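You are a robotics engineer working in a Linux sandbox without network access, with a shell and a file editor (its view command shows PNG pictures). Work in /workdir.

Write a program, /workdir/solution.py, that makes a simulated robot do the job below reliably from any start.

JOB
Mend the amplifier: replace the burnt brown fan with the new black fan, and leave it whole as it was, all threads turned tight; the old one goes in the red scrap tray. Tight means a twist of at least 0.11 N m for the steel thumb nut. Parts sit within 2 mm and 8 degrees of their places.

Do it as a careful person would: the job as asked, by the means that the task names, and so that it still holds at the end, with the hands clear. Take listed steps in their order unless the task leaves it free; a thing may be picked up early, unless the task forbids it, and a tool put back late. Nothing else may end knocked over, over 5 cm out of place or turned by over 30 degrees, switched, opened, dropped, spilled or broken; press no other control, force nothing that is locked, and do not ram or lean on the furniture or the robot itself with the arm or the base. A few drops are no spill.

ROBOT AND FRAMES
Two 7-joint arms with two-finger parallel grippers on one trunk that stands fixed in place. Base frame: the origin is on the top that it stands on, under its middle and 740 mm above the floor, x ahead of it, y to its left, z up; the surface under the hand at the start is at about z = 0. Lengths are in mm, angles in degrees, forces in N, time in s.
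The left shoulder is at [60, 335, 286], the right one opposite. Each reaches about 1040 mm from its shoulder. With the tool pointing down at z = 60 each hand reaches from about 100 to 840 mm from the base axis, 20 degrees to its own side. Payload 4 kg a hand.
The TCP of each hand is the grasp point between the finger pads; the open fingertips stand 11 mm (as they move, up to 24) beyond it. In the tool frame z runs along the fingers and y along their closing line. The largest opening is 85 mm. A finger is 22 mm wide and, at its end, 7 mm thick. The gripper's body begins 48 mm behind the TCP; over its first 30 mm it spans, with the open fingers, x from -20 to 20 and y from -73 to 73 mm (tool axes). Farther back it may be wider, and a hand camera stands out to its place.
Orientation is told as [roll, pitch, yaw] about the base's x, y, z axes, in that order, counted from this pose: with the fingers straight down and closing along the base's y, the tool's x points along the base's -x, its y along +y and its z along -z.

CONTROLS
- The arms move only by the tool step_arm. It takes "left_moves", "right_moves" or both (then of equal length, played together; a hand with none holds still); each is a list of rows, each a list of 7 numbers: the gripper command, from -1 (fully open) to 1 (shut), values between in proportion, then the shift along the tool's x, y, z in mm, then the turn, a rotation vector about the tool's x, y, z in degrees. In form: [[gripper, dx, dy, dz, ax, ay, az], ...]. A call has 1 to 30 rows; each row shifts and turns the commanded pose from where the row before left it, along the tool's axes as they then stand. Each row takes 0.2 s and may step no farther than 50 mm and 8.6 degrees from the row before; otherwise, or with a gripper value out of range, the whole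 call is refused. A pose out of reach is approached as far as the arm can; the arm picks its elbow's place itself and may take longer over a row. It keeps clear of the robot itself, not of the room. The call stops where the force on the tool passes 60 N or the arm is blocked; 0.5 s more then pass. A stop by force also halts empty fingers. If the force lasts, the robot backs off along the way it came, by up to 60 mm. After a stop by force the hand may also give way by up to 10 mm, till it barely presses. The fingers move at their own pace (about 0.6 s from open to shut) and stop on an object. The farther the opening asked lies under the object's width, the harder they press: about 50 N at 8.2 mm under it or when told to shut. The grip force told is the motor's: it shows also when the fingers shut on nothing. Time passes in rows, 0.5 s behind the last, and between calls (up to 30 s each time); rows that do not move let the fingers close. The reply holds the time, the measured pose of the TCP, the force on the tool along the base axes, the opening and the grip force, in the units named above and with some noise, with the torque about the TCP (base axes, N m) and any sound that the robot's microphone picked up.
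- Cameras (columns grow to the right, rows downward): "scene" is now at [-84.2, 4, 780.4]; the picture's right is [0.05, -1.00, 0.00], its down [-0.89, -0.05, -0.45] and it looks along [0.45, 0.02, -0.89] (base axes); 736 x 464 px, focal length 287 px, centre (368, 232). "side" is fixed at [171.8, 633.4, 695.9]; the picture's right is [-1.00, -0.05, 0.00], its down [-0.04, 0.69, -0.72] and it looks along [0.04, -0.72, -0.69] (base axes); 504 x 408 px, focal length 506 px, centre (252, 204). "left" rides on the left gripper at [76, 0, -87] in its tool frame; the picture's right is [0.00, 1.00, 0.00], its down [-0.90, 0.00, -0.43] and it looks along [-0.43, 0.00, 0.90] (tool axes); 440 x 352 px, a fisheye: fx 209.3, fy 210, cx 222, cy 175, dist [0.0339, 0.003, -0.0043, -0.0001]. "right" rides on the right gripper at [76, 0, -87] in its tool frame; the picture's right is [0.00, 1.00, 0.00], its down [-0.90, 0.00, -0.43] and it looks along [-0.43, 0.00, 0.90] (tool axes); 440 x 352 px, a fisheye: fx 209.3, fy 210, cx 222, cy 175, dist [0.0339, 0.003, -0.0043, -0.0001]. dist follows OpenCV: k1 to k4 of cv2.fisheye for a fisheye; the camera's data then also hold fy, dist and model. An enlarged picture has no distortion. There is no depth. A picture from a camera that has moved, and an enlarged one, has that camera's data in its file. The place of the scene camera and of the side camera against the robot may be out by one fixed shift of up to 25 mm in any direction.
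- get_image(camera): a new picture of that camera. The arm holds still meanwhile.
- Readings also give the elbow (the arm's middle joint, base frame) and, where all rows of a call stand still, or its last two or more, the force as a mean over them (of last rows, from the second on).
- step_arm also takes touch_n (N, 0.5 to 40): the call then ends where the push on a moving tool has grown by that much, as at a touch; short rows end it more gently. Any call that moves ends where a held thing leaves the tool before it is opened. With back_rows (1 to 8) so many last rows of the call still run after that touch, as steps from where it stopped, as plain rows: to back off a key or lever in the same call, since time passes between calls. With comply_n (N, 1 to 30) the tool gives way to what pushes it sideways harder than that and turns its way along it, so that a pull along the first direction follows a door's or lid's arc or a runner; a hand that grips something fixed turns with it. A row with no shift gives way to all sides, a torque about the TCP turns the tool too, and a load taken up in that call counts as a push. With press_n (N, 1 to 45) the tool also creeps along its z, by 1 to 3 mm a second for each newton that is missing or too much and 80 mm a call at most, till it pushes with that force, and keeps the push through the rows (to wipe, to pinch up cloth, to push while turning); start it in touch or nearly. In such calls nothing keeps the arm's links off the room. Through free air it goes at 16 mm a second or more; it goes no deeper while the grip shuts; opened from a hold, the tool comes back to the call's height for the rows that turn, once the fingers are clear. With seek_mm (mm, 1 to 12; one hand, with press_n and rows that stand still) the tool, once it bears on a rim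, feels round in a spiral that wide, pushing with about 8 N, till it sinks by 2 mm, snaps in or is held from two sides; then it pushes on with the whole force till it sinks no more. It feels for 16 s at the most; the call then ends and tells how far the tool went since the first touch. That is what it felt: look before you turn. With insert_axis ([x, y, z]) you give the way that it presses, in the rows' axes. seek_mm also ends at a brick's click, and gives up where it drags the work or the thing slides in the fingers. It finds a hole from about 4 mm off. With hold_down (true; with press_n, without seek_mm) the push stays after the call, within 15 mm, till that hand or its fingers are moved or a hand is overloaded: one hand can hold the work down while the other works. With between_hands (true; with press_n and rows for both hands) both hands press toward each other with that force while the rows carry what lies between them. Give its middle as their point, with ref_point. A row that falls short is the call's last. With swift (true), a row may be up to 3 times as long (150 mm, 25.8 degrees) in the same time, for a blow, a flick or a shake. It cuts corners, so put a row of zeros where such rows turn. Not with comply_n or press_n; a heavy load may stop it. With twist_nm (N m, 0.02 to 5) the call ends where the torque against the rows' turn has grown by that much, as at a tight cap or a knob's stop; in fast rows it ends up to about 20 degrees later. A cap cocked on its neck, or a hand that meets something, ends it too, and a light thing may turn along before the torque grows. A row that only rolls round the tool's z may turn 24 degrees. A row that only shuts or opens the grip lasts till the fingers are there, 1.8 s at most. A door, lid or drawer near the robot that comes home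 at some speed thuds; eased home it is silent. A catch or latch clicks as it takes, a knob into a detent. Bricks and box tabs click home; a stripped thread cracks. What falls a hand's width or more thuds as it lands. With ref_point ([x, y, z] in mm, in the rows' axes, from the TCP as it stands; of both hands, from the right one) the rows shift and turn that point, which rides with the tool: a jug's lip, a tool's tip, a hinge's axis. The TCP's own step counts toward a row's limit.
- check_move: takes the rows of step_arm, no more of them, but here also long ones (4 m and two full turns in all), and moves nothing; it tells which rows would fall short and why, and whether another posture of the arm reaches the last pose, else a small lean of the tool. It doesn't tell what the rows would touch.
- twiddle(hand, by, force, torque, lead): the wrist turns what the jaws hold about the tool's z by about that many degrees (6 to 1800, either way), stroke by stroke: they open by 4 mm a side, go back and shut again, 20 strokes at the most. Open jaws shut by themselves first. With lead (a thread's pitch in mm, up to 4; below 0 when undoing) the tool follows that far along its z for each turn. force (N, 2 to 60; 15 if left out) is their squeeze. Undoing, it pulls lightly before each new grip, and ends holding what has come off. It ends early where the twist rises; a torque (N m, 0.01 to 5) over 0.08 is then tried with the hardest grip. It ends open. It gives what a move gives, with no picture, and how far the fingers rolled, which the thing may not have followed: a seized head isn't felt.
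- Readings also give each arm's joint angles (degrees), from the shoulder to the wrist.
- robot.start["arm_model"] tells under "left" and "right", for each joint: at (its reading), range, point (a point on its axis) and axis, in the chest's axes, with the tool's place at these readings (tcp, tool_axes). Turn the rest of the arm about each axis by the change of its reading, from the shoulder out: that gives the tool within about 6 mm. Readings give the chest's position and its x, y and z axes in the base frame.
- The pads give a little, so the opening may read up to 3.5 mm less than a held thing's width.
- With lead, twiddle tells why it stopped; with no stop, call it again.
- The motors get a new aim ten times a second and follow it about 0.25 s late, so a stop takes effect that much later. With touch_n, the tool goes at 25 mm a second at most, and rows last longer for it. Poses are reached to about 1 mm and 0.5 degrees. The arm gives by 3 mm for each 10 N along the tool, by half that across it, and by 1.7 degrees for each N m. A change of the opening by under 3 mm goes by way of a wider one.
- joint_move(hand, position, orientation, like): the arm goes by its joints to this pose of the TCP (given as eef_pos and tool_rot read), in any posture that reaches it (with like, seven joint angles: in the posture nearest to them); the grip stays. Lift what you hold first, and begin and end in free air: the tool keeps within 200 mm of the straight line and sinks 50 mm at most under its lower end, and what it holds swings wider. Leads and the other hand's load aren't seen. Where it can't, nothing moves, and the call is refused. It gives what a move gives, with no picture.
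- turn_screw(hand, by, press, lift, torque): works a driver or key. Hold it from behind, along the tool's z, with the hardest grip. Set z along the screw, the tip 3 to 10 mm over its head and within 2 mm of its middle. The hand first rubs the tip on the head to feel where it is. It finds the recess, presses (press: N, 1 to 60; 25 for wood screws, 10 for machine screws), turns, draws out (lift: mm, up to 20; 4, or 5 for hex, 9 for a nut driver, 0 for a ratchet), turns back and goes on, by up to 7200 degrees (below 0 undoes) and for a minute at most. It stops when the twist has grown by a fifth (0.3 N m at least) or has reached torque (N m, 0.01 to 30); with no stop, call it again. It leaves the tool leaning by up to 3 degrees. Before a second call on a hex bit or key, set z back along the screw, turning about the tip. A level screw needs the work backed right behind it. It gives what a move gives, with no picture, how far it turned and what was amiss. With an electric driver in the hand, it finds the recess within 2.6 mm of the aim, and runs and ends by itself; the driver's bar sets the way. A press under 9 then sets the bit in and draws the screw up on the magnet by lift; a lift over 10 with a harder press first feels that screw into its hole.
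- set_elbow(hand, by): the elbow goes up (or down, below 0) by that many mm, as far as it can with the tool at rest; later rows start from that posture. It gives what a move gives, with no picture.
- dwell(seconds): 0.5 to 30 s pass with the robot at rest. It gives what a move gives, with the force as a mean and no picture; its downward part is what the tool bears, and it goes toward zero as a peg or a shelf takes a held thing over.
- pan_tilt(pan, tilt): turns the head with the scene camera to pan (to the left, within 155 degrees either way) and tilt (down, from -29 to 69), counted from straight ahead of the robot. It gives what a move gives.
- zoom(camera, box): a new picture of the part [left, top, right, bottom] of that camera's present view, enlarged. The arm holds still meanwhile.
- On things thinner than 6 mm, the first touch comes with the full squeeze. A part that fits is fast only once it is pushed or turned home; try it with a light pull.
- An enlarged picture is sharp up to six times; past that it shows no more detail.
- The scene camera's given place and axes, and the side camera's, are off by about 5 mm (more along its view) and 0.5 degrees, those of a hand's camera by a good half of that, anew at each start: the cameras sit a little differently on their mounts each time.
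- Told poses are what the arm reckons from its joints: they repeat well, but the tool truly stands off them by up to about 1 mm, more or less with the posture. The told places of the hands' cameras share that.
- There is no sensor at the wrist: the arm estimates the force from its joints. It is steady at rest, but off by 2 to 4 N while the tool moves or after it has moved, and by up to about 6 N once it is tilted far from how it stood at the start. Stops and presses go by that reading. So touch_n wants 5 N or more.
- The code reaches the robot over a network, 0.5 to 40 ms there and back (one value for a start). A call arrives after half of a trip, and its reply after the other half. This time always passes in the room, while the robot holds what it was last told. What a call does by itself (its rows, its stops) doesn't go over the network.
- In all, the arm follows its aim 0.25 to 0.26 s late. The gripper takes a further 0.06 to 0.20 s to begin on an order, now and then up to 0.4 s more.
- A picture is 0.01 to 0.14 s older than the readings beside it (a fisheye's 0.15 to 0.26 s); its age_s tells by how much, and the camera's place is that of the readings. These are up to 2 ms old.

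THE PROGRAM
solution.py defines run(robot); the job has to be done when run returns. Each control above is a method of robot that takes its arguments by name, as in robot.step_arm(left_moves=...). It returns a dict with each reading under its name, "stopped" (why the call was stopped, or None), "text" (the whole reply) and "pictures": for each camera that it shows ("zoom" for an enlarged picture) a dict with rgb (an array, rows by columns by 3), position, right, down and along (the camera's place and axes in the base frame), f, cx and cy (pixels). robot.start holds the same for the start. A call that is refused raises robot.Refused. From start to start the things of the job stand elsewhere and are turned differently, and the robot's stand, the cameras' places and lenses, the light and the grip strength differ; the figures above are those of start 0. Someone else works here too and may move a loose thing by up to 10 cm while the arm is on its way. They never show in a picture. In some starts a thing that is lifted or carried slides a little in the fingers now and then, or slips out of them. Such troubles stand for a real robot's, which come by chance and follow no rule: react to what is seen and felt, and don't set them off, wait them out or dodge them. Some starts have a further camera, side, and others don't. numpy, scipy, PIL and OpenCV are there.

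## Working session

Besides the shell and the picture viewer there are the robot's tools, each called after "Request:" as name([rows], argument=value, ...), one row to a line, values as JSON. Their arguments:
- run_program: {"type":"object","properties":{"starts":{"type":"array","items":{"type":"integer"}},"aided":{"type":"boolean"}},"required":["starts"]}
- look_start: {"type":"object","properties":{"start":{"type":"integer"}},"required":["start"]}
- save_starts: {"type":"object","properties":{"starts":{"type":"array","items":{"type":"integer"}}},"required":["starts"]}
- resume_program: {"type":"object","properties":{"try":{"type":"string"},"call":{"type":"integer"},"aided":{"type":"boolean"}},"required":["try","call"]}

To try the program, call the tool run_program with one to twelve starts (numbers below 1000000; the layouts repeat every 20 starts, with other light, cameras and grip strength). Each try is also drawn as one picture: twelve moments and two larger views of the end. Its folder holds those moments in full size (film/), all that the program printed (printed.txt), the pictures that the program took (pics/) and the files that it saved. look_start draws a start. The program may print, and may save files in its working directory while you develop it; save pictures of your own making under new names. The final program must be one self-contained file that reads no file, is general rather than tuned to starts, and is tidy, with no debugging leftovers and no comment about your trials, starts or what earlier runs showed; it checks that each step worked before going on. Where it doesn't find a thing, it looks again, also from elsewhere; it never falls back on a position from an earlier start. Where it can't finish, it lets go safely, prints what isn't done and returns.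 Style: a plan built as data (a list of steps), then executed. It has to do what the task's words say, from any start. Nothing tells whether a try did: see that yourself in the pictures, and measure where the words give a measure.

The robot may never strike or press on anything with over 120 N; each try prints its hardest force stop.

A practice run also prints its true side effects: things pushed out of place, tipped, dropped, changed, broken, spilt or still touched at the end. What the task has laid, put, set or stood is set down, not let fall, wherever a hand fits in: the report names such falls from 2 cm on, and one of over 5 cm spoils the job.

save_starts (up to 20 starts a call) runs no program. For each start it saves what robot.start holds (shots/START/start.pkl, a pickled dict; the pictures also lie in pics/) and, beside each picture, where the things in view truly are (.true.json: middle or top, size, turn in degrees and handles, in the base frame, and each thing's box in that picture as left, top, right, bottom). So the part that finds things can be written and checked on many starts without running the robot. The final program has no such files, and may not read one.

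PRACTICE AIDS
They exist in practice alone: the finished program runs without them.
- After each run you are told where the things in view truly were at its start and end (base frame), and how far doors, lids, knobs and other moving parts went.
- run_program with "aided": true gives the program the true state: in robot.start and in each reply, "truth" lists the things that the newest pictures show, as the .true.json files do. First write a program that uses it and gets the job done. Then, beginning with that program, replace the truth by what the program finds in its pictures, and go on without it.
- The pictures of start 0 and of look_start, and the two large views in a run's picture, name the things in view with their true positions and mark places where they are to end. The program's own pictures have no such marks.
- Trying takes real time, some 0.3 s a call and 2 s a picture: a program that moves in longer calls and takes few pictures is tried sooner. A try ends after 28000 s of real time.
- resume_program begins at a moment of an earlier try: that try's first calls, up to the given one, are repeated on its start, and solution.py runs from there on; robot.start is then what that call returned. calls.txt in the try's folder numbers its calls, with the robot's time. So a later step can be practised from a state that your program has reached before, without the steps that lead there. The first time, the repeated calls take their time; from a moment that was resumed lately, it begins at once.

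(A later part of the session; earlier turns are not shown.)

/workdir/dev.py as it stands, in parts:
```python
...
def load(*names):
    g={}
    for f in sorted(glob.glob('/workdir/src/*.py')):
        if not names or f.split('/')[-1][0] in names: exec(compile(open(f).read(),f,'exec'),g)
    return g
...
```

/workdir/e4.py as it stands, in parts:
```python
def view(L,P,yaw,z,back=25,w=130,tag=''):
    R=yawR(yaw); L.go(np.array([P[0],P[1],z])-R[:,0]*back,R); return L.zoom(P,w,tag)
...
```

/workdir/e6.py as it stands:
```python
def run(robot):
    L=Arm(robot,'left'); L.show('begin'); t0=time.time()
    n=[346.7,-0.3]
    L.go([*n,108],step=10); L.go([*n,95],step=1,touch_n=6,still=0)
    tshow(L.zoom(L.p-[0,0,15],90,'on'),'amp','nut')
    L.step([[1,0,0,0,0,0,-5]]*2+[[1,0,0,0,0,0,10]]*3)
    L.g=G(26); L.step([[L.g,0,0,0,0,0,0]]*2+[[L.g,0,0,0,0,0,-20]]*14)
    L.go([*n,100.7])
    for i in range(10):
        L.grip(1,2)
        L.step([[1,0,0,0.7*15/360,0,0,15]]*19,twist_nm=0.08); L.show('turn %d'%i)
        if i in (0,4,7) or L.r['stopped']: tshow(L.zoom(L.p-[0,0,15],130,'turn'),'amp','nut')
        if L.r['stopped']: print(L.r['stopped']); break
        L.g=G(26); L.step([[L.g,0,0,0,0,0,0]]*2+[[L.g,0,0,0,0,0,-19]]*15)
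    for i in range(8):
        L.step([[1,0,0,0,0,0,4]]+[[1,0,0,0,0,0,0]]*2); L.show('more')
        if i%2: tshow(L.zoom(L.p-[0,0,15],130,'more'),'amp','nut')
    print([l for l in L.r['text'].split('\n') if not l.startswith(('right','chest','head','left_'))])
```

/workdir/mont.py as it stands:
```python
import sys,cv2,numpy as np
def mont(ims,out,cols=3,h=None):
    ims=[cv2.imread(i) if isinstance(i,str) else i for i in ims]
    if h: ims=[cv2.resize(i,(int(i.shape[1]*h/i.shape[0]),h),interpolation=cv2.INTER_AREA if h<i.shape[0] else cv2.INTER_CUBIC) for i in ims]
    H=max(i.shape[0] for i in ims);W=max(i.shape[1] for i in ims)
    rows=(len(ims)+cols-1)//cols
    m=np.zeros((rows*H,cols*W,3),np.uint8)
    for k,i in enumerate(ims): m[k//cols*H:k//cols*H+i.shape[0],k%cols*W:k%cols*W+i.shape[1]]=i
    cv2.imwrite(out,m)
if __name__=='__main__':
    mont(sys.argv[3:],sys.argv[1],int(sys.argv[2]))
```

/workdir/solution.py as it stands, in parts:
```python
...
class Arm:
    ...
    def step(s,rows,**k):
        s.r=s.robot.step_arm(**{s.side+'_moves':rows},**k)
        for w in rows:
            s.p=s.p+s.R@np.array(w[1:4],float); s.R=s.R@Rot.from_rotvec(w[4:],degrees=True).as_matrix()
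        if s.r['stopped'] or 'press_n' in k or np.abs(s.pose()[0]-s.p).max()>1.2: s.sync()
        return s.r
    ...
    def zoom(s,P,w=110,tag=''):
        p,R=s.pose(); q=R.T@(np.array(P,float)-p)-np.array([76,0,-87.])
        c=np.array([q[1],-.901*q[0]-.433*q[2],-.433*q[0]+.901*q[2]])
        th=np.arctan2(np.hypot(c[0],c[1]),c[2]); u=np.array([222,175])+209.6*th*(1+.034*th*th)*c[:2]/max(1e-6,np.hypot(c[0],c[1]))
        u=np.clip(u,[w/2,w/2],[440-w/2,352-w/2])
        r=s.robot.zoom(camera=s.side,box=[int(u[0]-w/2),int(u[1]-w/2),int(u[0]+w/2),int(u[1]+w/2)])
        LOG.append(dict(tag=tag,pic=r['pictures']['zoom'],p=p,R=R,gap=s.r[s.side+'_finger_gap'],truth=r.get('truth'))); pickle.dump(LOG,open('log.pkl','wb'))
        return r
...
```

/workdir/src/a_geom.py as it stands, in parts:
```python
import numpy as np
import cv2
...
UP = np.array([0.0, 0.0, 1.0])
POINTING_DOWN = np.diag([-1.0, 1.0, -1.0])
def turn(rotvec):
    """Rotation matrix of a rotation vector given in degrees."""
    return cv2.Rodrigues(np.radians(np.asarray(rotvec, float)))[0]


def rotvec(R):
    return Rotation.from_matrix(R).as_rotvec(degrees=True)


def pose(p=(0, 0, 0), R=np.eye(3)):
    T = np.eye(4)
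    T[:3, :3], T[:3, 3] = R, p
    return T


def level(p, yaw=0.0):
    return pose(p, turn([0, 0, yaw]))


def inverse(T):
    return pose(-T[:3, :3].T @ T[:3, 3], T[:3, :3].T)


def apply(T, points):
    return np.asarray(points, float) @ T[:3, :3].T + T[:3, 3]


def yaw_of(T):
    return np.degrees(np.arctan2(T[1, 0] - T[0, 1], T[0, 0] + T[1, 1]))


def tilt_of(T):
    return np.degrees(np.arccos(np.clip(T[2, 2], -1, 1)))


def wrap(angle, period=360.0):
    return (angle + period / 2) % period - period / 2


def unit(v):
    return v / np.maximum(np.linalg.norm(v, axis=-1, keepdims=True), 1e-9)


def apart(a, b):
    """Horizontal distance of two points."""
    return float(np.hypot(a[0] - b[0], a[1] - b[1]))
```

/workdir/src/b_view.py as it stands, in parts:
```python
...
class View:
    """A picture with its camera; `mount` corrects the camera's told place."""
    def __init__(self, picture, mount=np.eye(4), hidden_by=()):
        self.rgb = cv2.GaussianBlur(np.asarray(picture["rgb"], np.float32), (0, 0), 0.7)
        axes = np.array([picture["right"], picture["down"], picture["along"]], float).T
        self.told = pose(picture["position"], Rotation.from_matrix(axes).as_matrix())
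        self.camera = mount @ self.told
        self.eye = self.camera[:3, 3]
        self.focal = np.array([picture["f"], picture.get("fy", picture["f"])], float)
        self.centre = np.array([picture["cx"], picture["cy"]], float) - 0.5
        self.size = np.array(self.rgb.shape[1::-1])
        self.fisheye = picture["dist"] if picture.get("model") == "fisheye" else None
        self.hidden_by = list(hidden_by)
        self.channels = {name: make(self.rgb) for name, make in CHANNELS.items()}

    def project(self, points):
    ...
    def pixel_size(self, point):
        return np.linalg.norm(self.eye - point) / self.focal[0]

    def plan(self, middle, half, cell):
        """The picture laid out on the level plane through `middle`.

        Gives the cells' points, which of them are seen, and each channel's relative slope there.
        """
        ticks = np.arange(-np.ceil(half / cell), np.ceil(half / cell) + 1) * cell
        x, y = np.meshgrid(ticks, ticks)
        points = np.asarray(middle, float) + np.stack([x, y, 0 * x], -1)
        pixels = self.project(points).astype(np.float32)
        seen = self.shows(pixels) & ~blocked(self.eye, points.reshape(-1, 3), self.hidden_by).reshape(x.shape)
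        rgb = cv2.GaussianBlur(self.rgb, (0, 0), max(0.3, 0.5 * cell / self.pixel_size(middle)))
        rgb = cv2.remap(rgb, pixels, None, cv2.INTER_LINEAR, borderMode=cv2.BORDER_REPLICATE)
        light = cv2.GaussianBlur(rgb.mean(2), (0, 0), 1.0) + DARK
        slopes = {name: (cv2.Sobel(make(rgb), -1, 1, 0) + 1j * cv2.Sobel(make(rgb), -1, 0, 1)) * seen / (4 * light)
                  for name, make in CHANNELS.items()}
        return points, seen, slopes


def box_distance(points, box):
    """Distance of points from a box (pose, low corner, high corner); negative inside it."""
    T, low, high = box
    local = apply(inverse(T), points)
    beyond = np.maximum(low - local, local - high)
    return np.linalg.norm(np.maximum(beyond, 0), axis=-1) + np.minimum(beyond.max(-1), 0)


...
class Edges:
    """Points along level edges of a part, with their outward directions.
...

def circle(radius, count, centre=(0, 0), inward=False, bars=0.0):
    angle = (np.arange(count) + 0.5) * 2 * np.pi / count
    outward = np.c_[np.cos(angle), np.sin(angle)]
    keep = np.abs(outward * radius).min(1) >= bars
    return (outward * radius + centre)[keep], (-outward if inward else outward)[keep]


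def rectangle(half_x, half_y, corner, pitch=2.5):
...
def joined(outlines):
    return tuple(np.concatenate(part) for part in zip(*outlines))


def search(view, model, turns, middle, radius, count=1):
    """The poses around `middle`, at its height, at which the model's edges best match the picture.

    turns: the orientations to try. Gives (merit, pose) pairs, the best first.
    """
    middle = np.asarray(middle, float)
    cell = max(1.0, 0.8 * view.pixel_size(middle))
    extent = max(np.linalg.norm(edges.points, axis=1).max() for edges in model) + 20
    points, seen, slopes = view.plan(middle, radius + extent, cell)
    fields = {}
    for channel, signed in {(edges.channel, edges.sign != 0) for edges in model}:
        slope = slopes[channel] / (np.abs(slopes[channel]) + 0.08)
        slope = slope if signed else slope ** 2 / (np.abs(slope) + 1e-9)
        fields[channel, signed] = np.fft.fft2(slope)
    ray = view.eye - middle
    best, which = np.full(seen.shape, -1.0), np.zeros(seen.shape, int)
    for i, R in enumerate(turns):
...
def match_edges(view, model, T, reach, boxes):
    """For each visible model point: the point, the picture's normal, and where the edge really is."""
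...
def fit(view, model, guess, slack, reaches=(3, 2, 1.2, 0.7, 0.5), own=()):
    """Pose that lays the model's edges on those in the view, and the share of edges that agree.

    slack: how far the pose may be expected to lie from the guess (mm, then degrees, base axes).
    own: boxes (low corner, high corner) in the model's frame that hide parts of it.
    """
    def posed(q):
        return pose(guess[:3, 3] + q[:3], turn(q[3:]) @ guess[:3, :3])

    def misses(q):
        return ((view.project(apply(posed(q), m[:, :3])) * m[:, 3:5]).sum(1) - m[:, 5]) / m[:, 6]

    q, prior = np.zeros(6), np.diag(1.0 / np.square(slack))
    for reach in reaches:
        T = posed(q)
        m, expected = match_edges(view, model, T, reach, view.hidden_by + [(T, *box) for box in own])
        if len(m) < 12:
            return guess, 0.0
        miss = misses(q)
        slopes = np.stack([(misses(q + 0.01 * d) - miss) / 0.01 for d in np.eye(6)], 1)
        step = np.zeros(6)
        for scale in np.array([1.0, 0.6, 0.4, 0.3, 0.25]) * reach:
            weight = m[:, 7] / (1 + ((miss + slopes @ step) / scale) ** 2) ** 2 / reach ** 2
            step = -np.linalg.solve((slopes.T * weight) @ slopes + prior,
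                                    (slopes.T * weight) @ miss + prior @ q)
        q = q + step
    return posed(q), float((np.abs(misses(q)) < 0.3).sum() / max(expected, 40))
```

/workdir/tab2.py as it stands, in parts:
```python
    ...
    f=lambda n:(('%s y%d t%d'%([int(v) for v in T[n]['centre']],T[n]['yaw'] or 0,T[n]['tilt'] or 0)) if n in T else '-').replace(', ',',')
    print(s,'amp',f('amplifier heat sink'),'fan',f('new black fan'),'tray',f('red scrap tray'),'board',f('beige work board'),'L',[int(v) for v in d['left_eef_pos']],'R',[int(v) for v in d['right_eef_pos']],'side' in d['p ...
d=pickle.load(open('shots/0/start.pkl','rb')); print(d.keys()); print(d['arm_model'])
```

```bash
cd /workdir; python3 - <<'E'
s=open('src/b_view.py').read()
s=s.replace("self.camera = mount @ self.told","self.camera = self.told @ mount")
s=s.replace('''        Gives the cells' points, which of them are seen, and each channel's relative slope there.''','''        Gives the cells' points, which of them are seen, their colours and each channel's relative slope.''')
s=s.replace("        return points, seen, slopes\n","        return points, seen, rgb, slopes\n")
s=s.replace("    points, seen, slopes = view.plan(","    points, seen, _, slopes = view.plan(")
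s=s.replace('''def circle(radius''','''class Drum:
    """The outline of a cylinder about the part's z, and the rim of the end that faces the camera."""

    sign = 0

    def __init__(self, radius, top, bottom, channel):
        self.radius, self.ends, self.channel = radius, (top, bottom), channel
        self.outward = np.c_[circle(1.0, int(5 * radius))[1], np.zeros(int(5 * radius))]
        self.points = self.outward * radius + UP * bottom

    def seen_from(self, eye):
        pieces = []
        wall_faces = self.outward @ eye > self.radius
        for z, face in zip(self.ends, (UP, -UP)):
            outward = self.outward[wall_faces | ((eye[2] - z) * face[2] > 0)]
            across = unit(outward - np.outer(outward @ unit(eye), unit(eye)))
            pieces.append((outward * self.radius + UP * z, np.cross(UP, outward), across))
        if np.hypot(*eye[:2]) > 2 * self.radius:
            heights = np.linspace(*self.ends, 8)[1:-1]
            for side in (-1, 1):
                angle = np.arctan2(eye[1], eye[0]) + side * np.arccos(self.radius / np.hypot(*eye[:2]))
                outward = np.tile([np.cos(angle), np.sin(angle), 0.0], (len(heights), 1))
                pieces.append((outward * self.radius + np.outer(heights, UP), 0 * outward + UP, outward))
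        return joined(pieces)


def circle(radius''')
s=s.replace("own: boxes (low corner, high corner) in the model's frame that hide parts of it.","own: boxes in the model's frame that hide parts of it.")
s=s.replace("view.hidden_by + [(T, *box) for box in own])","view.hidden_by + [(T @ B, *size) for B, *size in own])")
open('src/b_view.py','w').write(s)
a=open('src/a_geom.py').read()
a=a.replace('''def tilt_of(T):''','''def lean_of(T):
    """The rotation vector that tips the vertical onto the frame's z."""
    return unit(np.cross(UP, T[:3, 2])) * tilt_of(T)


def tilt_of(T):''')
a=a.replace('''def inverse(T):''','''def raised(T, by):
    return pose(T[:3, 3] + by * UP, T[:3, :3])


def inverse(T):''')
open('src/a_geom.py','w').write(a)
E
cat > t1.py <<'E'
from dev import *
g=load('a','b'); globals().update(g)
def dr(v,model,T,own=()):
    im=(255*(v.rgb[:,:,::-1]/255)**.75).astype(np.uint8).copy()
    m,n=match_edges(v,model,T,.5,v.hidden_by)
    px=v.project(apply(T,m[:,:3])); miss=((px*m[:,3:5]).sum(1)-m[:,5])/m[:,6]
    for p,e in zip(px,miss): cv2.circle(im,tuple(np.round(p*16).astype(int)),16,(0,255,0) if abs(e)<.3 else (0,0,255),-1,cv2.LINE_AA,4)
    return im
def res(v,model,T):
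    out=[]
    for e in model:
        m,n=match_edges(v,[e],T,.6,v.hidden_by)
        if len(m)==0: out.append('-');continue
        px=v.project(apply(T,m[:,:3])); miss=-((px*m[:,3:5]).sum(1)-m[:,5])/m[:,6]
        out.append('%+.2f/%.2f(%d/%d)'%(np.median(miss),1.48*np.median(np.abs(miss-np.median(miss))),len(m),n))
    return ' '.join(out)
if __name__=='__main__':
  C=[(20,20),(20,-20),(-20,20),(-20,-20)]
  FREE=(8,8,8,10,10,10)
  PL=[Edges(rectangle(34,39,4),0,'blue',-1,None),Edges(circle(23,60,inward=True),0,'blue',-1,None),Edges(joined([circle(3.6,12,c) for c in [(20,20),(-20,-20)]]),0,'blue',1)]
  L=pickle.load(open('runs/006_start0/log.pkl','rb'))
  ims=[]
  for i in (12,13,14,15):
    v=View(L[i]['pic']); T,s=fit(v,PL,level([327,20,45]),FREE,reaches=(4,3,2,1.2,.7,.5))
    print(i,T[:3,3],rotvec(T[:3,:3]),round(s,2),res(v,PL,T))
    eye=apply(inverse(T),v.eye); r=rectangle(34,39,4); k=((eye[:2]-r[0])*r[1]).sum(1)>0
    print('   wall',res(v,[Edges((r[0][k],r[1][k]),0,'blue',-1,w) for w in (0,1,2,3,4)],T))
  GU=[Edges(circle(r,n,bars=2,inward=i),0,'light',-1) for r,n,i in [(3.8,16,1),(6.2,24,0),(9.3,32,1),(11.65,32,0),(14.8,40,1),(17.1,40,0),(19.8,48,1),(22.1,48,0),(23.3,48,1)]]+[Edges(joined([circle(2.35,10,c) for c in C]),0,'light',1),Edges(rectangle(25,25,4),0,'light',0)]
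  for i,p in ((2,[327,20,73]),(3,[327,20,73]),(4,[327,20,73]),(5,[327,20,73]),(6,[327,20,97]),(7,[399,129,15])):
    v=View(L[i]['pic']); T,s=fit(v,GU,level(p),FREE,reaches=(3,2,2,1.2,.7,.5))
    print(i,T[:3,3],rotvec(T[:3,:3]),round(s,2),res(v,GU,T))
  OL=[Edges(circle(9.1,32),0,'red',1),Edges(circle(11,32),0,'red',-1),Edges(circle(23.4,60),0,'light',1),Edges(joined([circle(2.35,10,c) for c in C]),0,'light',1),Edges(rectangle(25,25,4),0,'light',0,20),Edges(rectangle(25,25,4),0,'red',-1,20)]
  for i,p in ((8,[327,20,65]),(9,[327,20,65]),(10,[327,20,107]),(11,[319,-194,34])):
    v=View(L[i]['pic']); r=search(v,OL,[turn([0,0,a]) for a in range(0,90,6)],p,15); T,s=fit(v,OL,r[0][1],FREE,reaches=(3,2,2,1.2,.7,.5))
    print(i,round(r[0][0],2),T[:3,3],rotvec(T[:3,:3]),round(s,2),res(v,OL,T)); ims.append(dr(v,OL,T))
  NU=[Drum(8.6,-1,-11,'light'),Drum(8.6,-1,-11,'yellow')]
  for f,i in [('006_start0',1),('007_start3',0),('007_start6',1),('007_start9',2),('005_start0',1)]:
    l=pickle.load(open(f'runs/{f}/log.pkl','rb'))[i]; v=View(l['pic'])
    for t in l['truth']:
      if t['name']=='steel thumb nut':
        p=np.array(t['centre'])+[0,0,9]; r=search(v,NU,[np.eye(3)],p,15,2); T,s=fit(v,NU,r[0][1],(3,3,3,3,3,.01),reaches=(1.5,1,.7,.5))
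        print(f,[round(x[0],2) for x in r],T[:3,3]-p,rotvec(T[:3,:3]),round(s,2),res(v,NU,T))
    if len(ims)<8: ims.append(dr(v,NU,T))
  mont(ims,'v/a.png',4)
E
python3 t1.py
```

```text
12 [327.32  19.53  44.26] [-0.43  0.29 -0.47] 0.98 -0.00/0.02(77/79) +0.03/0.04(22/22) -0.11/0.06(24/24)
   wall +0.22/0.04(29/29) +0.11/0.02(29/29) -0.02/0.02(29/29) -0.14/0.02(29/29) -0.27/0.03(29/29)
13 [327.    19.71  44.51] [-0.28 -0.47 -0.56] 0.98 +0.00/0.02(81/83) -0.00/0.02(21/21) -0.12/0.05(24/24)
   wall +0.05/0.05(25/25) -0.03/0.03(25/25) -0.10/0.03(25/25) -0.18/0.04(25/25) -0.25/0.04(25/25)
14 [326.88  19.09  43.98] [ 0.33 -0.64 -0.6 ] 0.98 +0.00/0.04(78/79) +0.04/0.04(21/21) -0.11/0.08(24/24)
   wall +0.19/0.03(29/29) +0.08/0.03(29/29) -0.05/0.04(29/29) -0.17/0.03(29/29) -0.29/0.03(29/29)
15 [327.11  18.76  44.21] [ 0.27 -0.19 -0.58] 0.98 +0.01/0.02(52/54) +0.01/0.06(22/22) -0.09/0.08(24/24)
   wall -0.00/0.03(54/54) -0.01/0.02(54/54) -0.02/0.03(54/54) -0.02/0.02(54/54) -0.03/0.02(54/54)
2 [327.38  18.92  72.16] [ 0.34 -0.28 -0.65] 0.97 -0.08/0.02(8/8) -0.12/0.03(16/16) -0.06/0.02(24/24) -0.10/0.03(24/24) -0.06/0.03(32/32) -0.05/0.04(32/32) -0.05/0.04(40/40) -0.08/0.04(40/40) -0.06/0.04(40/40) +0.06/0.11(36/40) -0.02/0.04(65/68)
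3 [326.8   19.7   72.02] [-0.3  -0.51 -0.54] 0.95 -0.08/0.01(8/8) -0.12/0.01(16/16) -0.06/0.01(24/24) -0.10/0.02(24/24) -0.06/0.02(32/32) -0.05/0.03(32/32) -0.04/0.03(40/40) -0.09/0.05(40/40) -0.06/0.04(40/40) +0.06/0.08(38/40) -0.02/0.03(61/68)
4 [327.69  19.86  72.16] [-0.28  0.05 -0.5 ] 0.96 -0.07/0.01(8/8) -0.11/0.03(16/16) -0.06/0.04(24/24) -0.09/0.04(24/24) -0.06/0.04(32/32) -0.05/0.03(32/32) -0.06/0.04(40/40) -0.07/0.05(40/40) -0.04/0.05(40/40) +0.05/0.08(36/40) +0.00/0.03(66/68)
5 [326.87  19.69  72.09] [-0.29 -0.39 -0.53] 0.94 -0.09/0.01(8/8) -0.12/0.01(16/16) -0.07/0.01(24/24) -0.11/0.02(24/24) -0.08/0.02(31/32) -0.05/0.03(32/32) -0.05/0.04(40/40) -0.08/0.05(40/40) -0.10/0.05(40/40) +0.09/0.10(34/40) -0.07/0.08(65/68)
6 [327.5   19.9   95.77] [-0.14 -0.46 -0.49] 0.93 -0.08/0.02(8/8) -0.14/0.02(16/16) -0.07/0.02(24/24) -0.13/0.03(24/24) -0.07/0.02(32/32) -0.07/0.04(32/32) -0.06/0.04(40/40) -0.10/0.05(39/40) -0.10/0.05(39/40) +0.04/0.06(40/40) -0.09/0.11(67/68)
7 [399.27 128.63  13.71] [-0.09 -0.4  -0.41] 0.99 -0.08/0.02(8/8) -0.13/0.02(16/16) -0.07/0.02(24/24) -0.11/0.01(24/24) -0.08/0.03(32/32) -0.05/0.03(32/32) -0.06/0.06(40/40) -0.08/0.05(40/40) -0.08/0.04(40/40) +0.05/0.03(40/40) -0.06/0.05(65/68)
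8 0.61 [326.63  18.71  64.19] [ 0.14 -0.36 -0.55] 0.85 -0.11/0.14(32/32) -0.07/0.36(31/32) -0.00/0.03(58/60) +0.04/0.07(30/40) -0.01/0.03(65/68) +0.01/0.06(63/68)
9 0.61 [326.45  19.73  64.09] [-0.36 -0.67 -0.45] 0.84 -0.16/0.17(32/32) -0.23/0.52(31/32) -0.00/0.04(60/60) +0.06/0.09(33/40) -0.03/0.07(64/68) +0.01/0.04(66/68)
10 0.6 [326.71  19.54 107.24] [-0.1  -0.42 -0.29] 0.75 -0.15/0.30(32/32) -0.21/0.47(19/32) +0.01/0.06(57/60) +0.05/0.08(40/40) -0.04/0.07(66/68) -0.06/0.15(59/68)
11 0.31 [ 319.32 -194.67   32.95] [-3.31 -0.87 -0.49] 0.61 -0.16/0.17(32/32) -0.24/0.42(31/32) -0.02/0.03(60/60) -0.01/0.04(40/40) -0.00/0.16(59/68) -
006_start0 [0.3] [-0.1   0.42 -1.51] [-0.48  0.37  0.  ] 0.61 -0.08/0.16(73/75) +0.13/0.38(56/75)
006_start0 [0.35] [ 0.71 -0.52 -0.37] [0.14 0.13 0.  ] 0.63 -0.02/0.18(69/75) +0.11/0.24(61/75)
007_start3 [0.52, 0.1] [-2.76  1.19  1.86] [-0.23  0.42 -0.  ] 0.72 +0.04/0.23(74/74) +0.02/0.16(58/74)
007_start3 [0.23] [-1.15  0.56  0.48] [-0.08  0.29 -0.  ] 0.51 +0.02/0.17(66/75) +0.05/0.25(29/75)
007_start6 [0.42] [ 1.2   0.86 -2.02] [-0.27  0.25 -0.  ] 0.8 -0.17/0.23(73/73) -0.01/0.17(67/73)
007_start6 [0.23] [ 0.18  1.51 -0.01] [ 1.72 -0.79 -0.  ] 0.48 -0.09/0.21(65/75) -0.04/0.33(33/75)
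007_start9 [0.34, 0.02] [ 2.38 -0.01  0.29] [-0.35  0.38 -0.  ] 0.57 +0.03/0.15(73/75) +0.05/0.42(38/75)
007_start9 [0.53, 0.14] [ 3.49 -0.27  2.91] [-0.52  0.5   0.  ] 0.66 +0.04/0.15(73/73) +0.05/0.21(39/73)
005_start0 [0.25, 0.12] [-2.2   5.14 -0.17] [ 0.09 -0.11 -0.  ] 0.14 +0.32/0.47(31/75) +0.03/0.32(24/75)
005_start0 [0.0, 0.0] [ 6. -1.  0.] [0. 0. 0.] 0.0 - -
```

View /workdir/v/a.png

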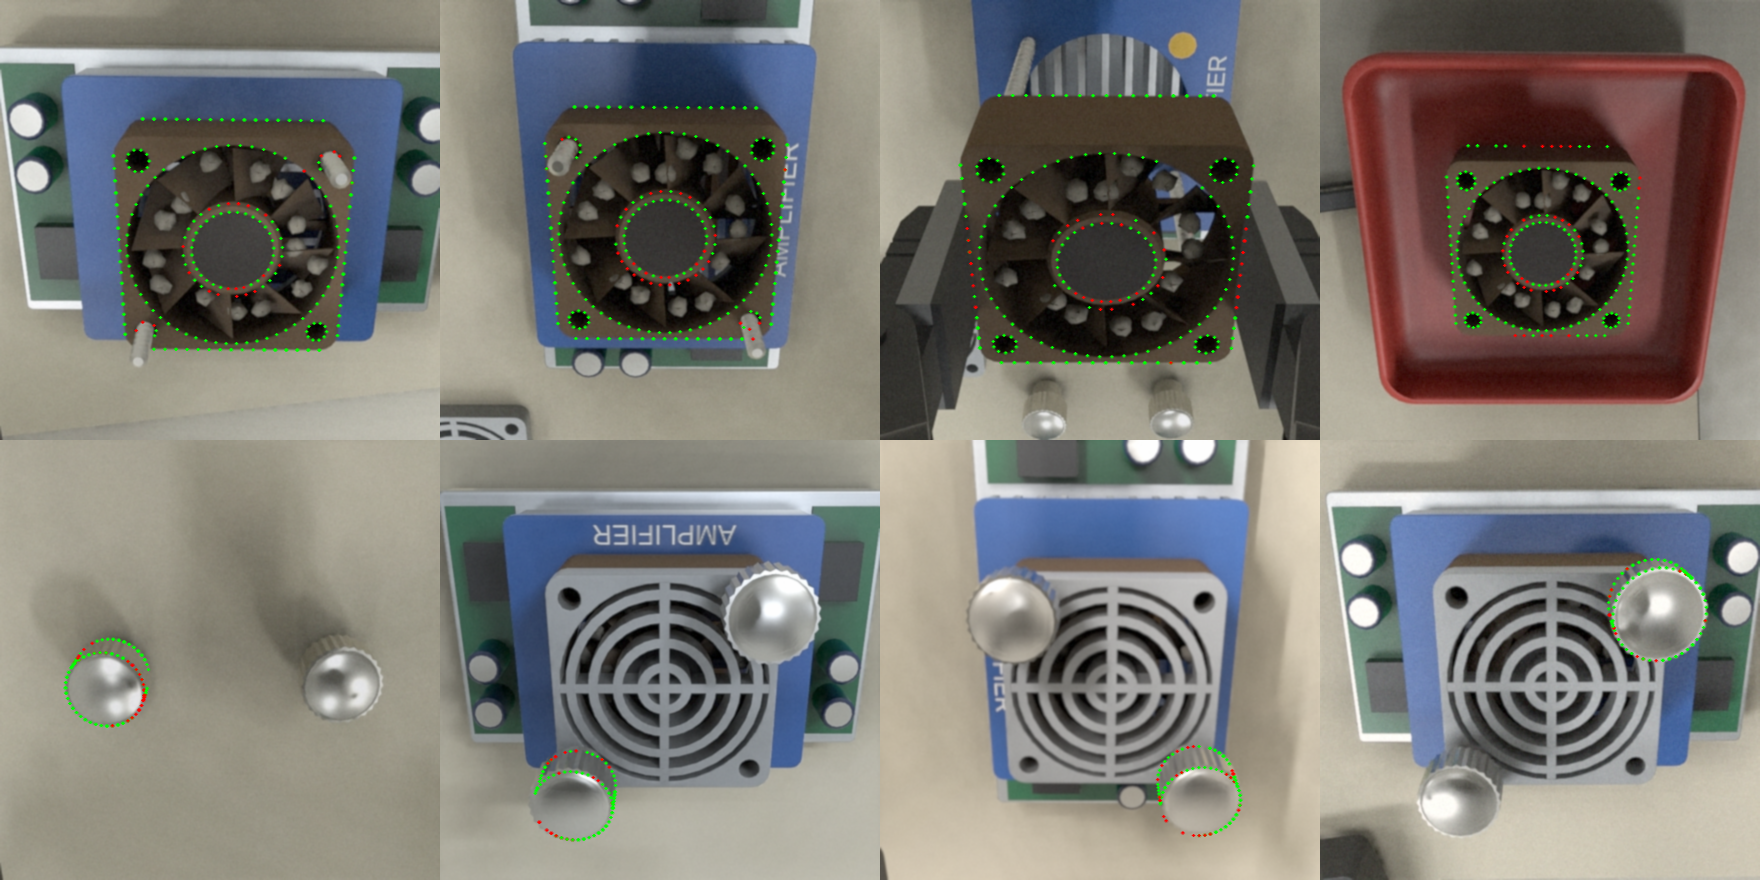

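```bash
cd /workdir; cat > src/c_things.py <<'E'


# ---------------------------------------------------------------- the things of the job

@dataclass
class Shape:
    """How a kind of thing looks and is held. Its frame lies in the middle of its top face."""
    edges: list
    solids: list            # boxes (low corner, high corner) that it fills
    height: float
    radius: float           # of its outline, seen from above
    symmetry: float         # the turn that leaves it looking the same (0: round)
    agree: float            # the share of its edges that a picture has to confirm
    width: float = 0.0      # between the pads
    depth: float = 0.0      # of the fingertips under its top face
    room: float = 0.0       # the free ground that it and the fingers need around its middle
    tints: tuple = ()       # (points, channel, least, most): its colour, relative to its brightness

    @property
    def turns(self):
        return [turn([0, 0, yaw]) for yaw in np.arange(0, self.symmetry or 1, 6)]


HOLES = [(20, -20), (-20, 20), (20, 20), (-20, -20)]
STUDS, STUD_HEIGHT = HOLES[:2], 35.0
PITCH, THREAD_TURN = 0.7, 2200.0  # mm a turn; degrees from the thread's start to the nut's seat
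TWIST = 0.16                      # N m: safely over the 0.11 that counts as tight

FRAME = np.c_[circle(25.5, 4)[0], np.zeros(4)] * [1.3, 0.8, 0]
SQUARE = rectangle(25, 25, 4)
BORES = joined([circle(2.4, 10, hole) for hole in HOLES])
FAN_EDGES = [Edges(circle(23.4, 60), 0, "light", 1), Edges(BORES, 0, "light", 1)]
RINGS = [(3.9, 6.1), (9.35, 11.55), (14.85, 17.05), (19.85, 22.0), (23.35,)]

AMPLIFIER = Shape(
    [Edges(rectangle(34, 39, 4), 0, "blue", -1, 2.0),
     Edges(circle(23, 60, inward=True), 0, "blue", -1, None),
     Edges(joined([circle(3.5, 12, hole) for hole in HOLES[2:]]), 0, "blue", 1)],
    [((-38, -62, -38), (38, 62, -16)), ((-34, -39, -16), (34, 39, -0.5))]
    + [((x - 2, y - 2, 0), (x + 2, y + 2, STUD_HEIGHT)) for x, y in STUDS],
    height=38, radius=52, symmetry=180, agree=0.6)
TRAY = Shape(
    [Edges(rectangle(50, 50, 10), 0, "red", -1, None)],
    [((-50, -50, -22), (50, 50, 0))],
    height=22, radius=65, symmetry=90, agree=0.3)
NEW_FAN = Shape(
    FAN_EDGES + [Edges(circle(9.1, 48), 0, "light", -1), Edges(SQUARE, 0, "light", 0, 20)],
    [((-25, -25, -19.5), (25, 25, -0.5))],
    height=20, radius=34, symmetry=90, agree=0.6, width=50, depth=13, room=50)
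OLD_FAN = Shape(
    FAN_EDGES + [Edges(circle(9.0, 48), -0.5, "red", 1), Edges(SQUARE, 0, "light", 0, 20)],
    [((-25, -25, -19.5), (25, 25, -0.5))],
    height=20, radius=34, symmetry=90, agree=0.6, width=50, depth=12, room=50)
GUARD = Shape(
    [Edges(circle(r, 8 * int(1 + r / 4), inward=not outer, bars=2), 0, "light", -1)
     for ring in RINGS for outer, r in enumerate(ring)]
    + [Edges(BORES, 0, "light", 1), Edges(SQUARE, 0, "light", 0)],
    [((-25, -25, -7.5), (25, 25, -0.5))],
    height=8, radius=34, symmetry=90, agree=0.7, width=50, depth=6, room=48)
NUT = Shape(
    [Drum(8.6, -1, -11, "light"), Drum(8.6, -1, -11, "yellow")],
    [((-9, -9, -17.5), (9, 9, 0))],
    height=18, radius=12, symmetry=0, agree=0.4, width=17.5, depth=14.5, room=30)


class Thing:
    """A thing and what is known of its pose: on its own, or relative to what carries it."""

    def __init__(self, name, shape, seat=None):
        self.name, self.shape = name, shape
        self.seat = seat  # its place in the whole amplifier
        self.carrier = self.relative = None

    def __str__(self):
        return self.name

    @property
    def pose(self):
        return self.relative if self.carrier is None else self.carrier.pose @ self.relative

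    @property
    def position(self):
        return self.pose[:3, 3]

    @property
    def boxes(self):
        return [] if self.relative is None else [(self.pose, *solid) for solid in self.shape.solids]

    def place(self, T, carrier=None):
        self.carrier, self.relative = carrier, T if carrier is None else inverse(carrier.pose) @ T

    def like_before(self, T):
        """Of the poses that look the same as T, the one turned least from the known pose."""
        turned = yaw_of(inverse(self.pose) @ T)
        return T @ level((0, 0, 0), (wrap(turned, self.shape.symmetry) if self.shape.symmetry else 0) - turned)
E
cat > src/d_hand.py <<'E'


# ---------------------------------------------------------------- a hand

class Trouble(Exception):
    """Something didn't go as it should; the step may be tried again."""


FULLY_OPEN = 85.0
REACH = (250.0, 700.0)  # horizontal distance from the shoulder, with the fingers down
SPIN_LIMIT = 145.0      # of the wrist's roll, from the middle of its range
TOUCH = 6.0             # N


def fingertip(gap):
    """How far the fingertips stand beyond the TCP at this opening."""
    return float(np.interp(gap, [0, 10, 18, 26, 38, 50, 58, 72, 85], [24, 24.4, 24.3, 24, 22.8, 21, 19.2, 15.6, 11]))


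def hand_outline(gap):
    """Points on the outside of the fingers, the gripper's body and its camera."""
    profile = [(11, 0, 0), (11, 7, 0), (11, 14, 7), (12, 17, 20), (13, 20, 32), (18, 38, 45)]
    fingers = [(x * wide, side * (gap / 2 + out), up - fingertip(gap))
               for wide, out, up in profile for x in (-1, 0, 1) for side in (-1, 1)]
    body = [(x, y, 48) for x in (-20, 0, 20) for y in np.linspace(-73, 73, 13)]
    camera = [(x, y, 74) for x in (-100, -80, -60, -40) for y in (-18, 0, 18)]
    return np.array(fingers + body + camera)


class Hand:
    """One arm. Its frame lies at the TCP with z up the fingers, y along their closing line
    and the camera on the side of -x, so that it is level while the fingers point down."""

    def __init__(self, robot, side):
        self.robot, self.side, self.reading = robot, side, robot.start
        self.outward = 1 if side == "left" else -1
        self.shoulder = np.add(robot.start["chest position"], robot.start["arm_model"][side]["point"][1])
        self.opening = FULLY_OPEN
        self.load = None
        self.mount = None
        self.lens = View(robot.start["pictures"][side])
        self.lens_place = inverse(self.pose) @ self.lens.told

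    @property
    def pose(self):
        angles = self.reading[self.side + "_tool_rot"]
        return pose(self.reading[self.side + "_eef_pos"], Rotation.from_euler("xyz", angles, degrees=True).as_matrix())

    @property
    def position(self):
        return self.pose[:3, 3]

    @property
    def gap(self):
        return self.reading[self.side + "_finger_gap"]

    @property
    def boxes(self):
        """What of the hand can hide things from its camera."""
        half, tip = self.gap / 2, fingertip(self.gap)
        solids = [((-38, -75, 45), (38, 75, 200))]
        for wide, out, low, high in ((12, 15, -1, 40), (20, 42, 30, 75)):
            solids += [((-wide, half - 1, low - tip), (wide, half + out, high - tip)),
                       ((-wide, -half - out, low - tip), (wide, 1 - half, high - tip))]
        return [(self.pose, *solid) for solid in solids]

    # -- where the arm can go

    def reaches(self, point):
        return REACH[0] <= apart(point, self.shoulder) <= REACH[1]

    def bearing(self, point):
        return np.degrees(np.arctan2(point[1] - self.shoulder[1], point[0] - self.shoulder[0]))

    def spin(self, T):
        """The wrist's roll at this pose: 0 with the camera on the side away from the shoulder."""
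        return wrap(yaw_of(T) - self.bearing(T[:3, 3]) - 180)

    def at(self, point, spin):
        return level(point, self.bearing(point) + 180 + spin)

    # -- moving

    def row(self, shift=(0, 0, 0), rotation=(0, 0, 0), opening=None):
        grip = 1 - 2 * (self.opening if opening is None else opening) / FULLY_OPEN
        return [float(v) for v in (grip, *POINTING_DOWN @ shift, *POINTING_DOWN @ rotation)]

    def roll_rows(self, angle, rise=0.0):
        count = int(np.ceil(abs(angle) / 19.5))
        return [self.row((0, 0, rise / count), (0, 0, angle / count))] * count if count else []

    def rows_to(self, target, pace):
        start = self.pose
        shift, lean = target[:3, 3] - start[:3, 3], lean_of(target) - lean_of(start)
        roll = self.spin(target) - self.spin(start) + wrap(self.bearing(target[:3, 3]) - self.bearing(start[:3, 3]))
        count = int(max(np.linalg.norm(shift) / pace, (abs(roll) + np.linalg.norm(lean)) / 8.4)) + 1
        way = [pose(start[:3, 3] + s * shift, turn(lean_of(start) + s * lean) @ turn([0, 0, yaw_of(start) + s * roll]))
               for s in np.linspace(0, 1, count + 1)]
        steps = [inverse(a) @ b for a, b in zip(way, way[1:])]
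        return [self.row(step[:3, 3], rotvec(step[:3, :3])) for step in steps]

    def send(self, rows, **options):
        """Plays the rows; tells whether a stop cut them short."""
        for first in range(0, len(rows), 30):
            self.reading = self.robot.step_arm(**{self.side + "_moves": rows[first:first + 30]}, **options)
            self.check_load()
            if self.reading["stopped"]:
                return True
        return False

    def check_load(self):
        if self.load and self.gap < min(self.load.shape.width, self.load.shape.height) - 4:
            thing, self.load = self.load, None
            thing.place(thing.pose)
            raise Trouble(f"the {thing} slipped out of the fingers")

    def move(self, target, pace=40.0, exact=False):
        """A straight move through free air."""
        if self.send(self.rows_to(target, pace) + [self.row()] * exact):
            raise Trouble(f"the {self.side} hand was stopped on its way")
        if np.linalg.norm(self.position - target[:3, 3]) > 8:
            raise Trouble(f"the {self.side} hand didn't get where it should")
        for _ in range(3 * exact):
            miss = inverse(self.pose) @ target
            if np.linalg.norm(miss[:3, 3]) < 0.3 and np.linalg.norm(rotvec(miss[:3, :3])) < 0.3:
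                break
            self.send(self.rows_to(target, pace) + [self.row()])

    def feel(self, target, pace=2.0, force=TOUCH):
        """A slow straight move; tells whether it ended at a touch."""
        return self.send(self.rows_to(target, pace), touch_n=force)

    def rise(self, height, pace=30.0):
        if self.position[2] < height - 3:
            self.move(raised(self.pose, height - self.position[2]), pace)

    def travel(self, target, height):
        """Up to that height, across, and down to the target."""
        self.rise(height)
        across = pose([*target[:2, 3], max(height, target[2, 3])], target[:3, :3])
        roll = self.spin(across) - self.spin(self.pose)
        if abs(roll) > 50:
            self.send(self.roll_rows(roll))
        if apart(self.position, target[:3, 3]) > 4 and across[2, 3] > target[2, 3]:
            self.move(across, 30.0 if self.load else 45.0)
        self.move(target, 30.0, exact=True)

    def swing_to(self, point, spin):
        """A move by the joints that ends with the elbow up and forward, far from the joints' ends."""
        T = self.at(point, spin)
        like = [-self.outward * self.bearing(point), 20, 0, 90, 0, 70, -self.outward * spin]
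        self.reading = self.robot.joint_move(hand=self.side, position=[float(v) for v in point],
                                             orientation=[0.0, 0.0, float(yaw_of(T))], like=[float(v) for v in like])
        if self.reading["stopped"]:
            raise Trouble(f"the {self.side} arm was stopped on its way")

    # -- gripping

    def open(self, opening):
        if self.load:
            self.load.place(self.load.pose)
        self.opening, self.load = min(opening, FULLY_OPEN), None
        self.send([self.row()])

    def shut(self, width):
        """Closes the fingers on something of that width."""
        self.opening = 0.0
        self.send([self.row()] * 2)
        if abs(self.gap - width) > 3:
            raise Trouble(f"the fingers closed to {self.gap:.0f} mm instead of {width:.0f}")

    # -- looking

    def view(self, picture):
        return View(picture, np.eye(4) if self.mount is None else self.mount, self.boxes)

    def wide_view(self):
        return self.view(self.robot.get_image(camera=self.side)["pictures"][self.side])

    def close_view(self, point, radius):
        self.lens.camera = self.pose @ self.lens_place
        self.lens.eye = self.lens.camera[:3, 3]
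        half = np.clip(radius / self.lens.pixel_size(point), 36, 150)
        middle = np.clip(self.lens.project(point), half, self.lens.size - half)
        box = [int(v) for v in (*(middle - half), *(middle + half))]
        return self.view(self.robot.zoom(camera=self.side, box=box)["pictures"]["zoom"])
E
cat > src/e_job.py <<'E'


# ---------------------------------------------------------------- the job

FREE = (8, 8, 8, 10, 10, 10)
PRESS = 2.5  # mm: the hand bears down this much while it turns a nut, so that the amplifier stays put
STROKE = 2 * SPIN_LIMIT


class Job:
    def __init__(self, robot):
        self.robot = robot
        self.hands = [Hand(robot, "right"), Hand(robot, "left")]
        self.hand = None
        fan_seat = level((0, 0, OLD_FAN.height))
        guard_seat = raised(fan_seat, GUARD.height)
        self.amplifier = Thing("amplifier", AMPLIFIER)
        self.tray = Thing("scrap tray", TRAY)
        self.old_fan = Thing("old fan", OLD_FAN, fan_seat)
        self.new_fan = Thing("new fan", NEW_FAN, fan_seat)
        self.guard = Thing("guard", GUARD, guard_seat)
        self.nuts = [Thing(f"{which} nut", NUT, guard_seat @ level((*stud, NUT.height)))
                     for which, stud in zip(("first", "second"), STUDS)]
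        self.things = {thing.name: thing for thing in
                       (self.amplifier, self.tray, self.old_fan, self.new_fan, self.guard, *self.nuts)}
        self.ground = 0.0  # the height of what the amplifier stands on
        self.ground_felt = False

    @property
    def cruise(self):
        """The TCP's height at which hand and load clear the whole amplifier."""
        return self.ground + (123 if self.ground_felt else 150)

    def on_amplifier(self, thing):
        return thing is self.amplifier or thing.carrier is self.amplifier

    def obstacles(self, *but):
        return [box for thing in self.things.values() if thing not in but for box in thing.boxes]

    def clearance(self, T, gap, *but):
        points = apply(T, hand_outline(gap))
        return min(box_distance(points, box).min() for box in self.obstacles(*but))

    # -- choosing and preparing a hand

    def use_hand(self, *points):
        """Brings in a hand that reaches all these points, the one at work if it does."""
        if self.hand and (self.hand.load or all(self.hand.reaches(point) for point in points)):
            return self.hand
        able = [hand for hand in self.hands if all(hand.reaches(point) for point in points)]
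        if not able:
            raise Trouble("no hand reaches the place")
        for other in self.hands:
            if other is not able[0]:
                self.park(other)
        hand = able[0]
        hand.swing_to([*self.amplifier.position[:2], self.cruise + 100], SPIN_LIMIT - 10)
        self.hand = hand
        return hand

    def park(self, hand):
        hand.rise(self.cruise + 100)
        hand.swing_to([380, 450 * hand.outward, self.cruise + 190], -90 * hand.outward)
        if hand is self.hand:
            self.hand = None

    def ready_hand(self, *points):
        hand = self.use_hand(*points)
        if hand.mount is None:
            self.calibrate(hand)
        return hand

    def calibrate(self, hand):
        """Finds where the camera truly sits: there, its views from all round agree."""
        self.locate(self.amplifier, hand)
        stack = [thing for thing in self.things.values() if self.on_amplifier(thing) and thing.shape is not NUT]
        mark = max(stack, key=lambda thing: thing.position[2])
        middle, sightings = mark.position, []
        for spin, rise in ((135, 0), (45, 35), (-45, 0), (-135, 35)):
            hand.travel(hand.at([*middle[:2], self.cruise - 20 * (not self.ground_felt) + rise], spin), self.cruise - 20)
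            T, view = self.sight(hand, mark, 10)
            if T is None:
                raise Trouble(f"the {mark} wasn't seen from all sides")
            sightings.append((view.told, inverse(view.camera) @ T))
        mount, T = solve_mount(sightings, middle[2] if self.ground_felt else None)
        if not self.ground_felt:
            height = self.feel_height(hand, T, level((0, 0, 0), 45), 12)
            mount, T = solve_mount(sightings, height)
            self.ground, self.ground_felt = height - mark.seat[2, 3] - AMPLIFIER.height, True
        hand.mount = mount
        self.amplifier.place(level(apply(T @ inverse(mark.relative), (0, 0, 0)) if mark.carrier else T[:3, 3], yaw_of(T)))

    def feel_height(self, hand, T, turned, leeway):
        """Touches the top face at T with shut fingers and tells its height."""
        hand.open(0)
        poses = [raised(level(T[:3, 3], yaw_of(T)) @ turned @ level((0, 0, 0), yaw), fingertip(0)) for yaw in (0, 180)]
        target = self.handiest(hand, poses)
        hand.travel(raised(target, leeway), self.cruise)
        touched = hand.feel(raised(target, -leeway), 1.5)
        height = hand.position[2] - fingertip(0)
        hand.rise(self.cruise)
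        hand.open(FULLY_OPEN)
        if not touched:
            raise Trouble("the fingers felt nothing where they should")
        return height

    def handiest(self, hand, poses, gap=None, *but):
        """Of these poses of the hand, one with room around it and little roll from the present one."""
        def cost(T):
            spin = hand.spin(T)
            room = 15 if gap is None else self.clearance(T, gap, *but)
            return (abs(spin - hand.spin(hand.pose)) + 0.5 * abs(spin) + 1000 * (abs(spin) > SPIN_LIMIT)
                    + 30 * max(0, 15 - room))
        return min(poses, key=cost)

    # -- finding things

    def hover(self, hand, point, spin=None):
        """Puts the hand's camera over the point, with the fingers and their load beside it."""
        if spin is None:
            spin = np.clip(hand.spin(hand.pose), -SPIN_LIMIT, SPIN_LIMIT)
        T = hand.at([*point[:2], self.cruise], spin)
        back = T @ level((60 if hand.load and hand.load.shape is not NUT else 30, 0, 0))
        hand.travel(hand.at(back[:3, 3], spin) if hand.reaches(back[:3, 3]) else T, self.cruise)

    def sight(self, hand, thing, radius, slack=FREE):
        """One close look for the thing within `radius` of where it is thought to be."""
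        shape, expected = thing.shape, thing.pose
        view = hand.close_view(thing.position, shape.radius + radius)
        if hand.load and hand.load is not thing:
            view.hidden_by += hand.load.boxes
        around = [other for other in self.things.values()
                  if other is not thing and self.on_amplifier(other) and self.on_amplifier(thing)]
        own = [(inverse(expected) @ T, *size) for other in around for T, *size in other.boxes]
        guesses = [T for _, T in search(view, shape.edges, shape.turns, thing.position, radius, 2)]
        fits = [fit(view, shape.edges, thing.like_before(T), slack, own=own) for T in guesses]
        if fits and shape in (NEW_FAN, OLD_FAN, TRAY) and not self.on_amplifier(thing):
            fits += [fit(view, shape.edges, pose(guesses[0][:3, 3], turn((*lean, 0)) @ guesses[0][:3, :3]), slack)
                     for lean in circle(9, 6)[0]]
        T, score = max(fits, key=lambda pair: pair[1], default=(None, 0))
        self.note(thing, view, T, score)
        return (thing.like_before(T) if score >= shape.agree else None), view

    def note(self, *_):
        pass

    def locate(self, thing, hand=None, spin=None):
        """Looks at the thing from close by, searching for it if it isn't where it was."""
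        for place in self.places_to_look(thing, hand):
            seeker = hand or self.ready_hand(place[:3, 3])
            if not seeker.reaches(place[:3, 3]):
                continue
            thing.place(place)
            for _ in range(2):
                self.hover(seeker, thing.position, spin)
                T, _ = self.sight(seeker, thing, 22)
                if T is None:
                    break
                near = apart(T[:3, 3], thing.position) < 12
                thing.place(T)
                if near:
                    return
        raise Trouble(f"the {thing} wasn't found")

    def places_to_look(self, thing, hand):
        """Where the thing was, then where wide pictures from there and from all around suggest it."""
        shape, last = thing.shape, thing.pose
        yield last
        height = self.ground + shape.height
        for offset in [(0, 0), *circle(150, 6)[0]]:
            point = np.array([*(last[:2, 3] + offset), height])
            seeker = hand or self.hand
            if not seeker.reaches(point):
                continue
            self.hover(seeker, point)
            for merit, T in search(seeker.wide_view(), shape.edges, shape.turns, point, 150, 2):
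                if merit > 0.2:
                    yield T
        thing.place(last)

    def survey(self):
        """Finds the amplifier, the new fan and the tray roughly, with the head camera."""
        view = View(self.robot.get_image(camera="scene")["pictures"]["scene"])
        for thing in (self.amplifier, self.new_fan, self.tray):
            shape = thing.shape
            found = search(view, shape.edges, shape.turns, (380, 0, self.ground + shape.height + 5), 450)
            if not found or found[0][0] < 0.45:
                raise Trouble(f"the head camera doesn't show the {thing}")
            thing.place(found[0][1])
        for thing in (self.old_fan, self.guard, *self.nuts):
            thing.carrier, thing.relative = self.amplifier, thing.seat
        rough = self.amplifier.position
        hand = self.use_hand(rough)
        self.hover(hand, rough)
        found = search(hand.wide_view(), AMPLIFIER.edges, AMPLIFIER.turns, rough, 140)
        self.amplifier.place(found[0][1])
        self.calibrate(hand)
        for thing in (self.new_fan, self.tray):
            thing.place(level([*(self.amplifier.position - rough)[:2], 0]) @ thing.pose)

    def locate_amplifier(self, hand, spin=None):
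        self.locate(self.amplifier, hand, spin)
        T = self.amplifier.pose
        self.amplifier.place(level(T[:3, 3], yaw_of(T)))

    def free_spot(self, hand, thing):
        """The nearest place beside the amplifier where the ground is bare and flat."""
        middle = np.array([*self.amplifier.position[:2], self.ground])
        others = [other for other in self.things.values()
                  if other is not thing and other.relative is not None and other.carrier is None]
        for spin in (None, 0, -120, 120):
            if spin is not None:
                self.hover(hand, middle, spin)
            view = hand.wide_view()
            view.hidden_by += self.obstacles()
            points, bare = bare_ground(view, middle)
            spots = points[bare > thing.shape.room]
            for spot in spots[np.argsort(np.linalg.norm(spots - middle, axis=1))]:
                goal = level(spot + UP * thing.shape.height, yaw_of(thing.pose))
                crowded = any(apart(spot, other.position) < other.shape.room + thing.shape.radius + 5 for other in others)
                if (not crowded and apart(spot, middle) > 105 and hand.reaches(spot)
                        and self.clearance(goal @ inverse(thing.relative), thing.shape.width + 14, thing) > 10):
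                    return goal
        raise Trouble(f"there is no free place for the {thing}")

    # -- picking up and setting down

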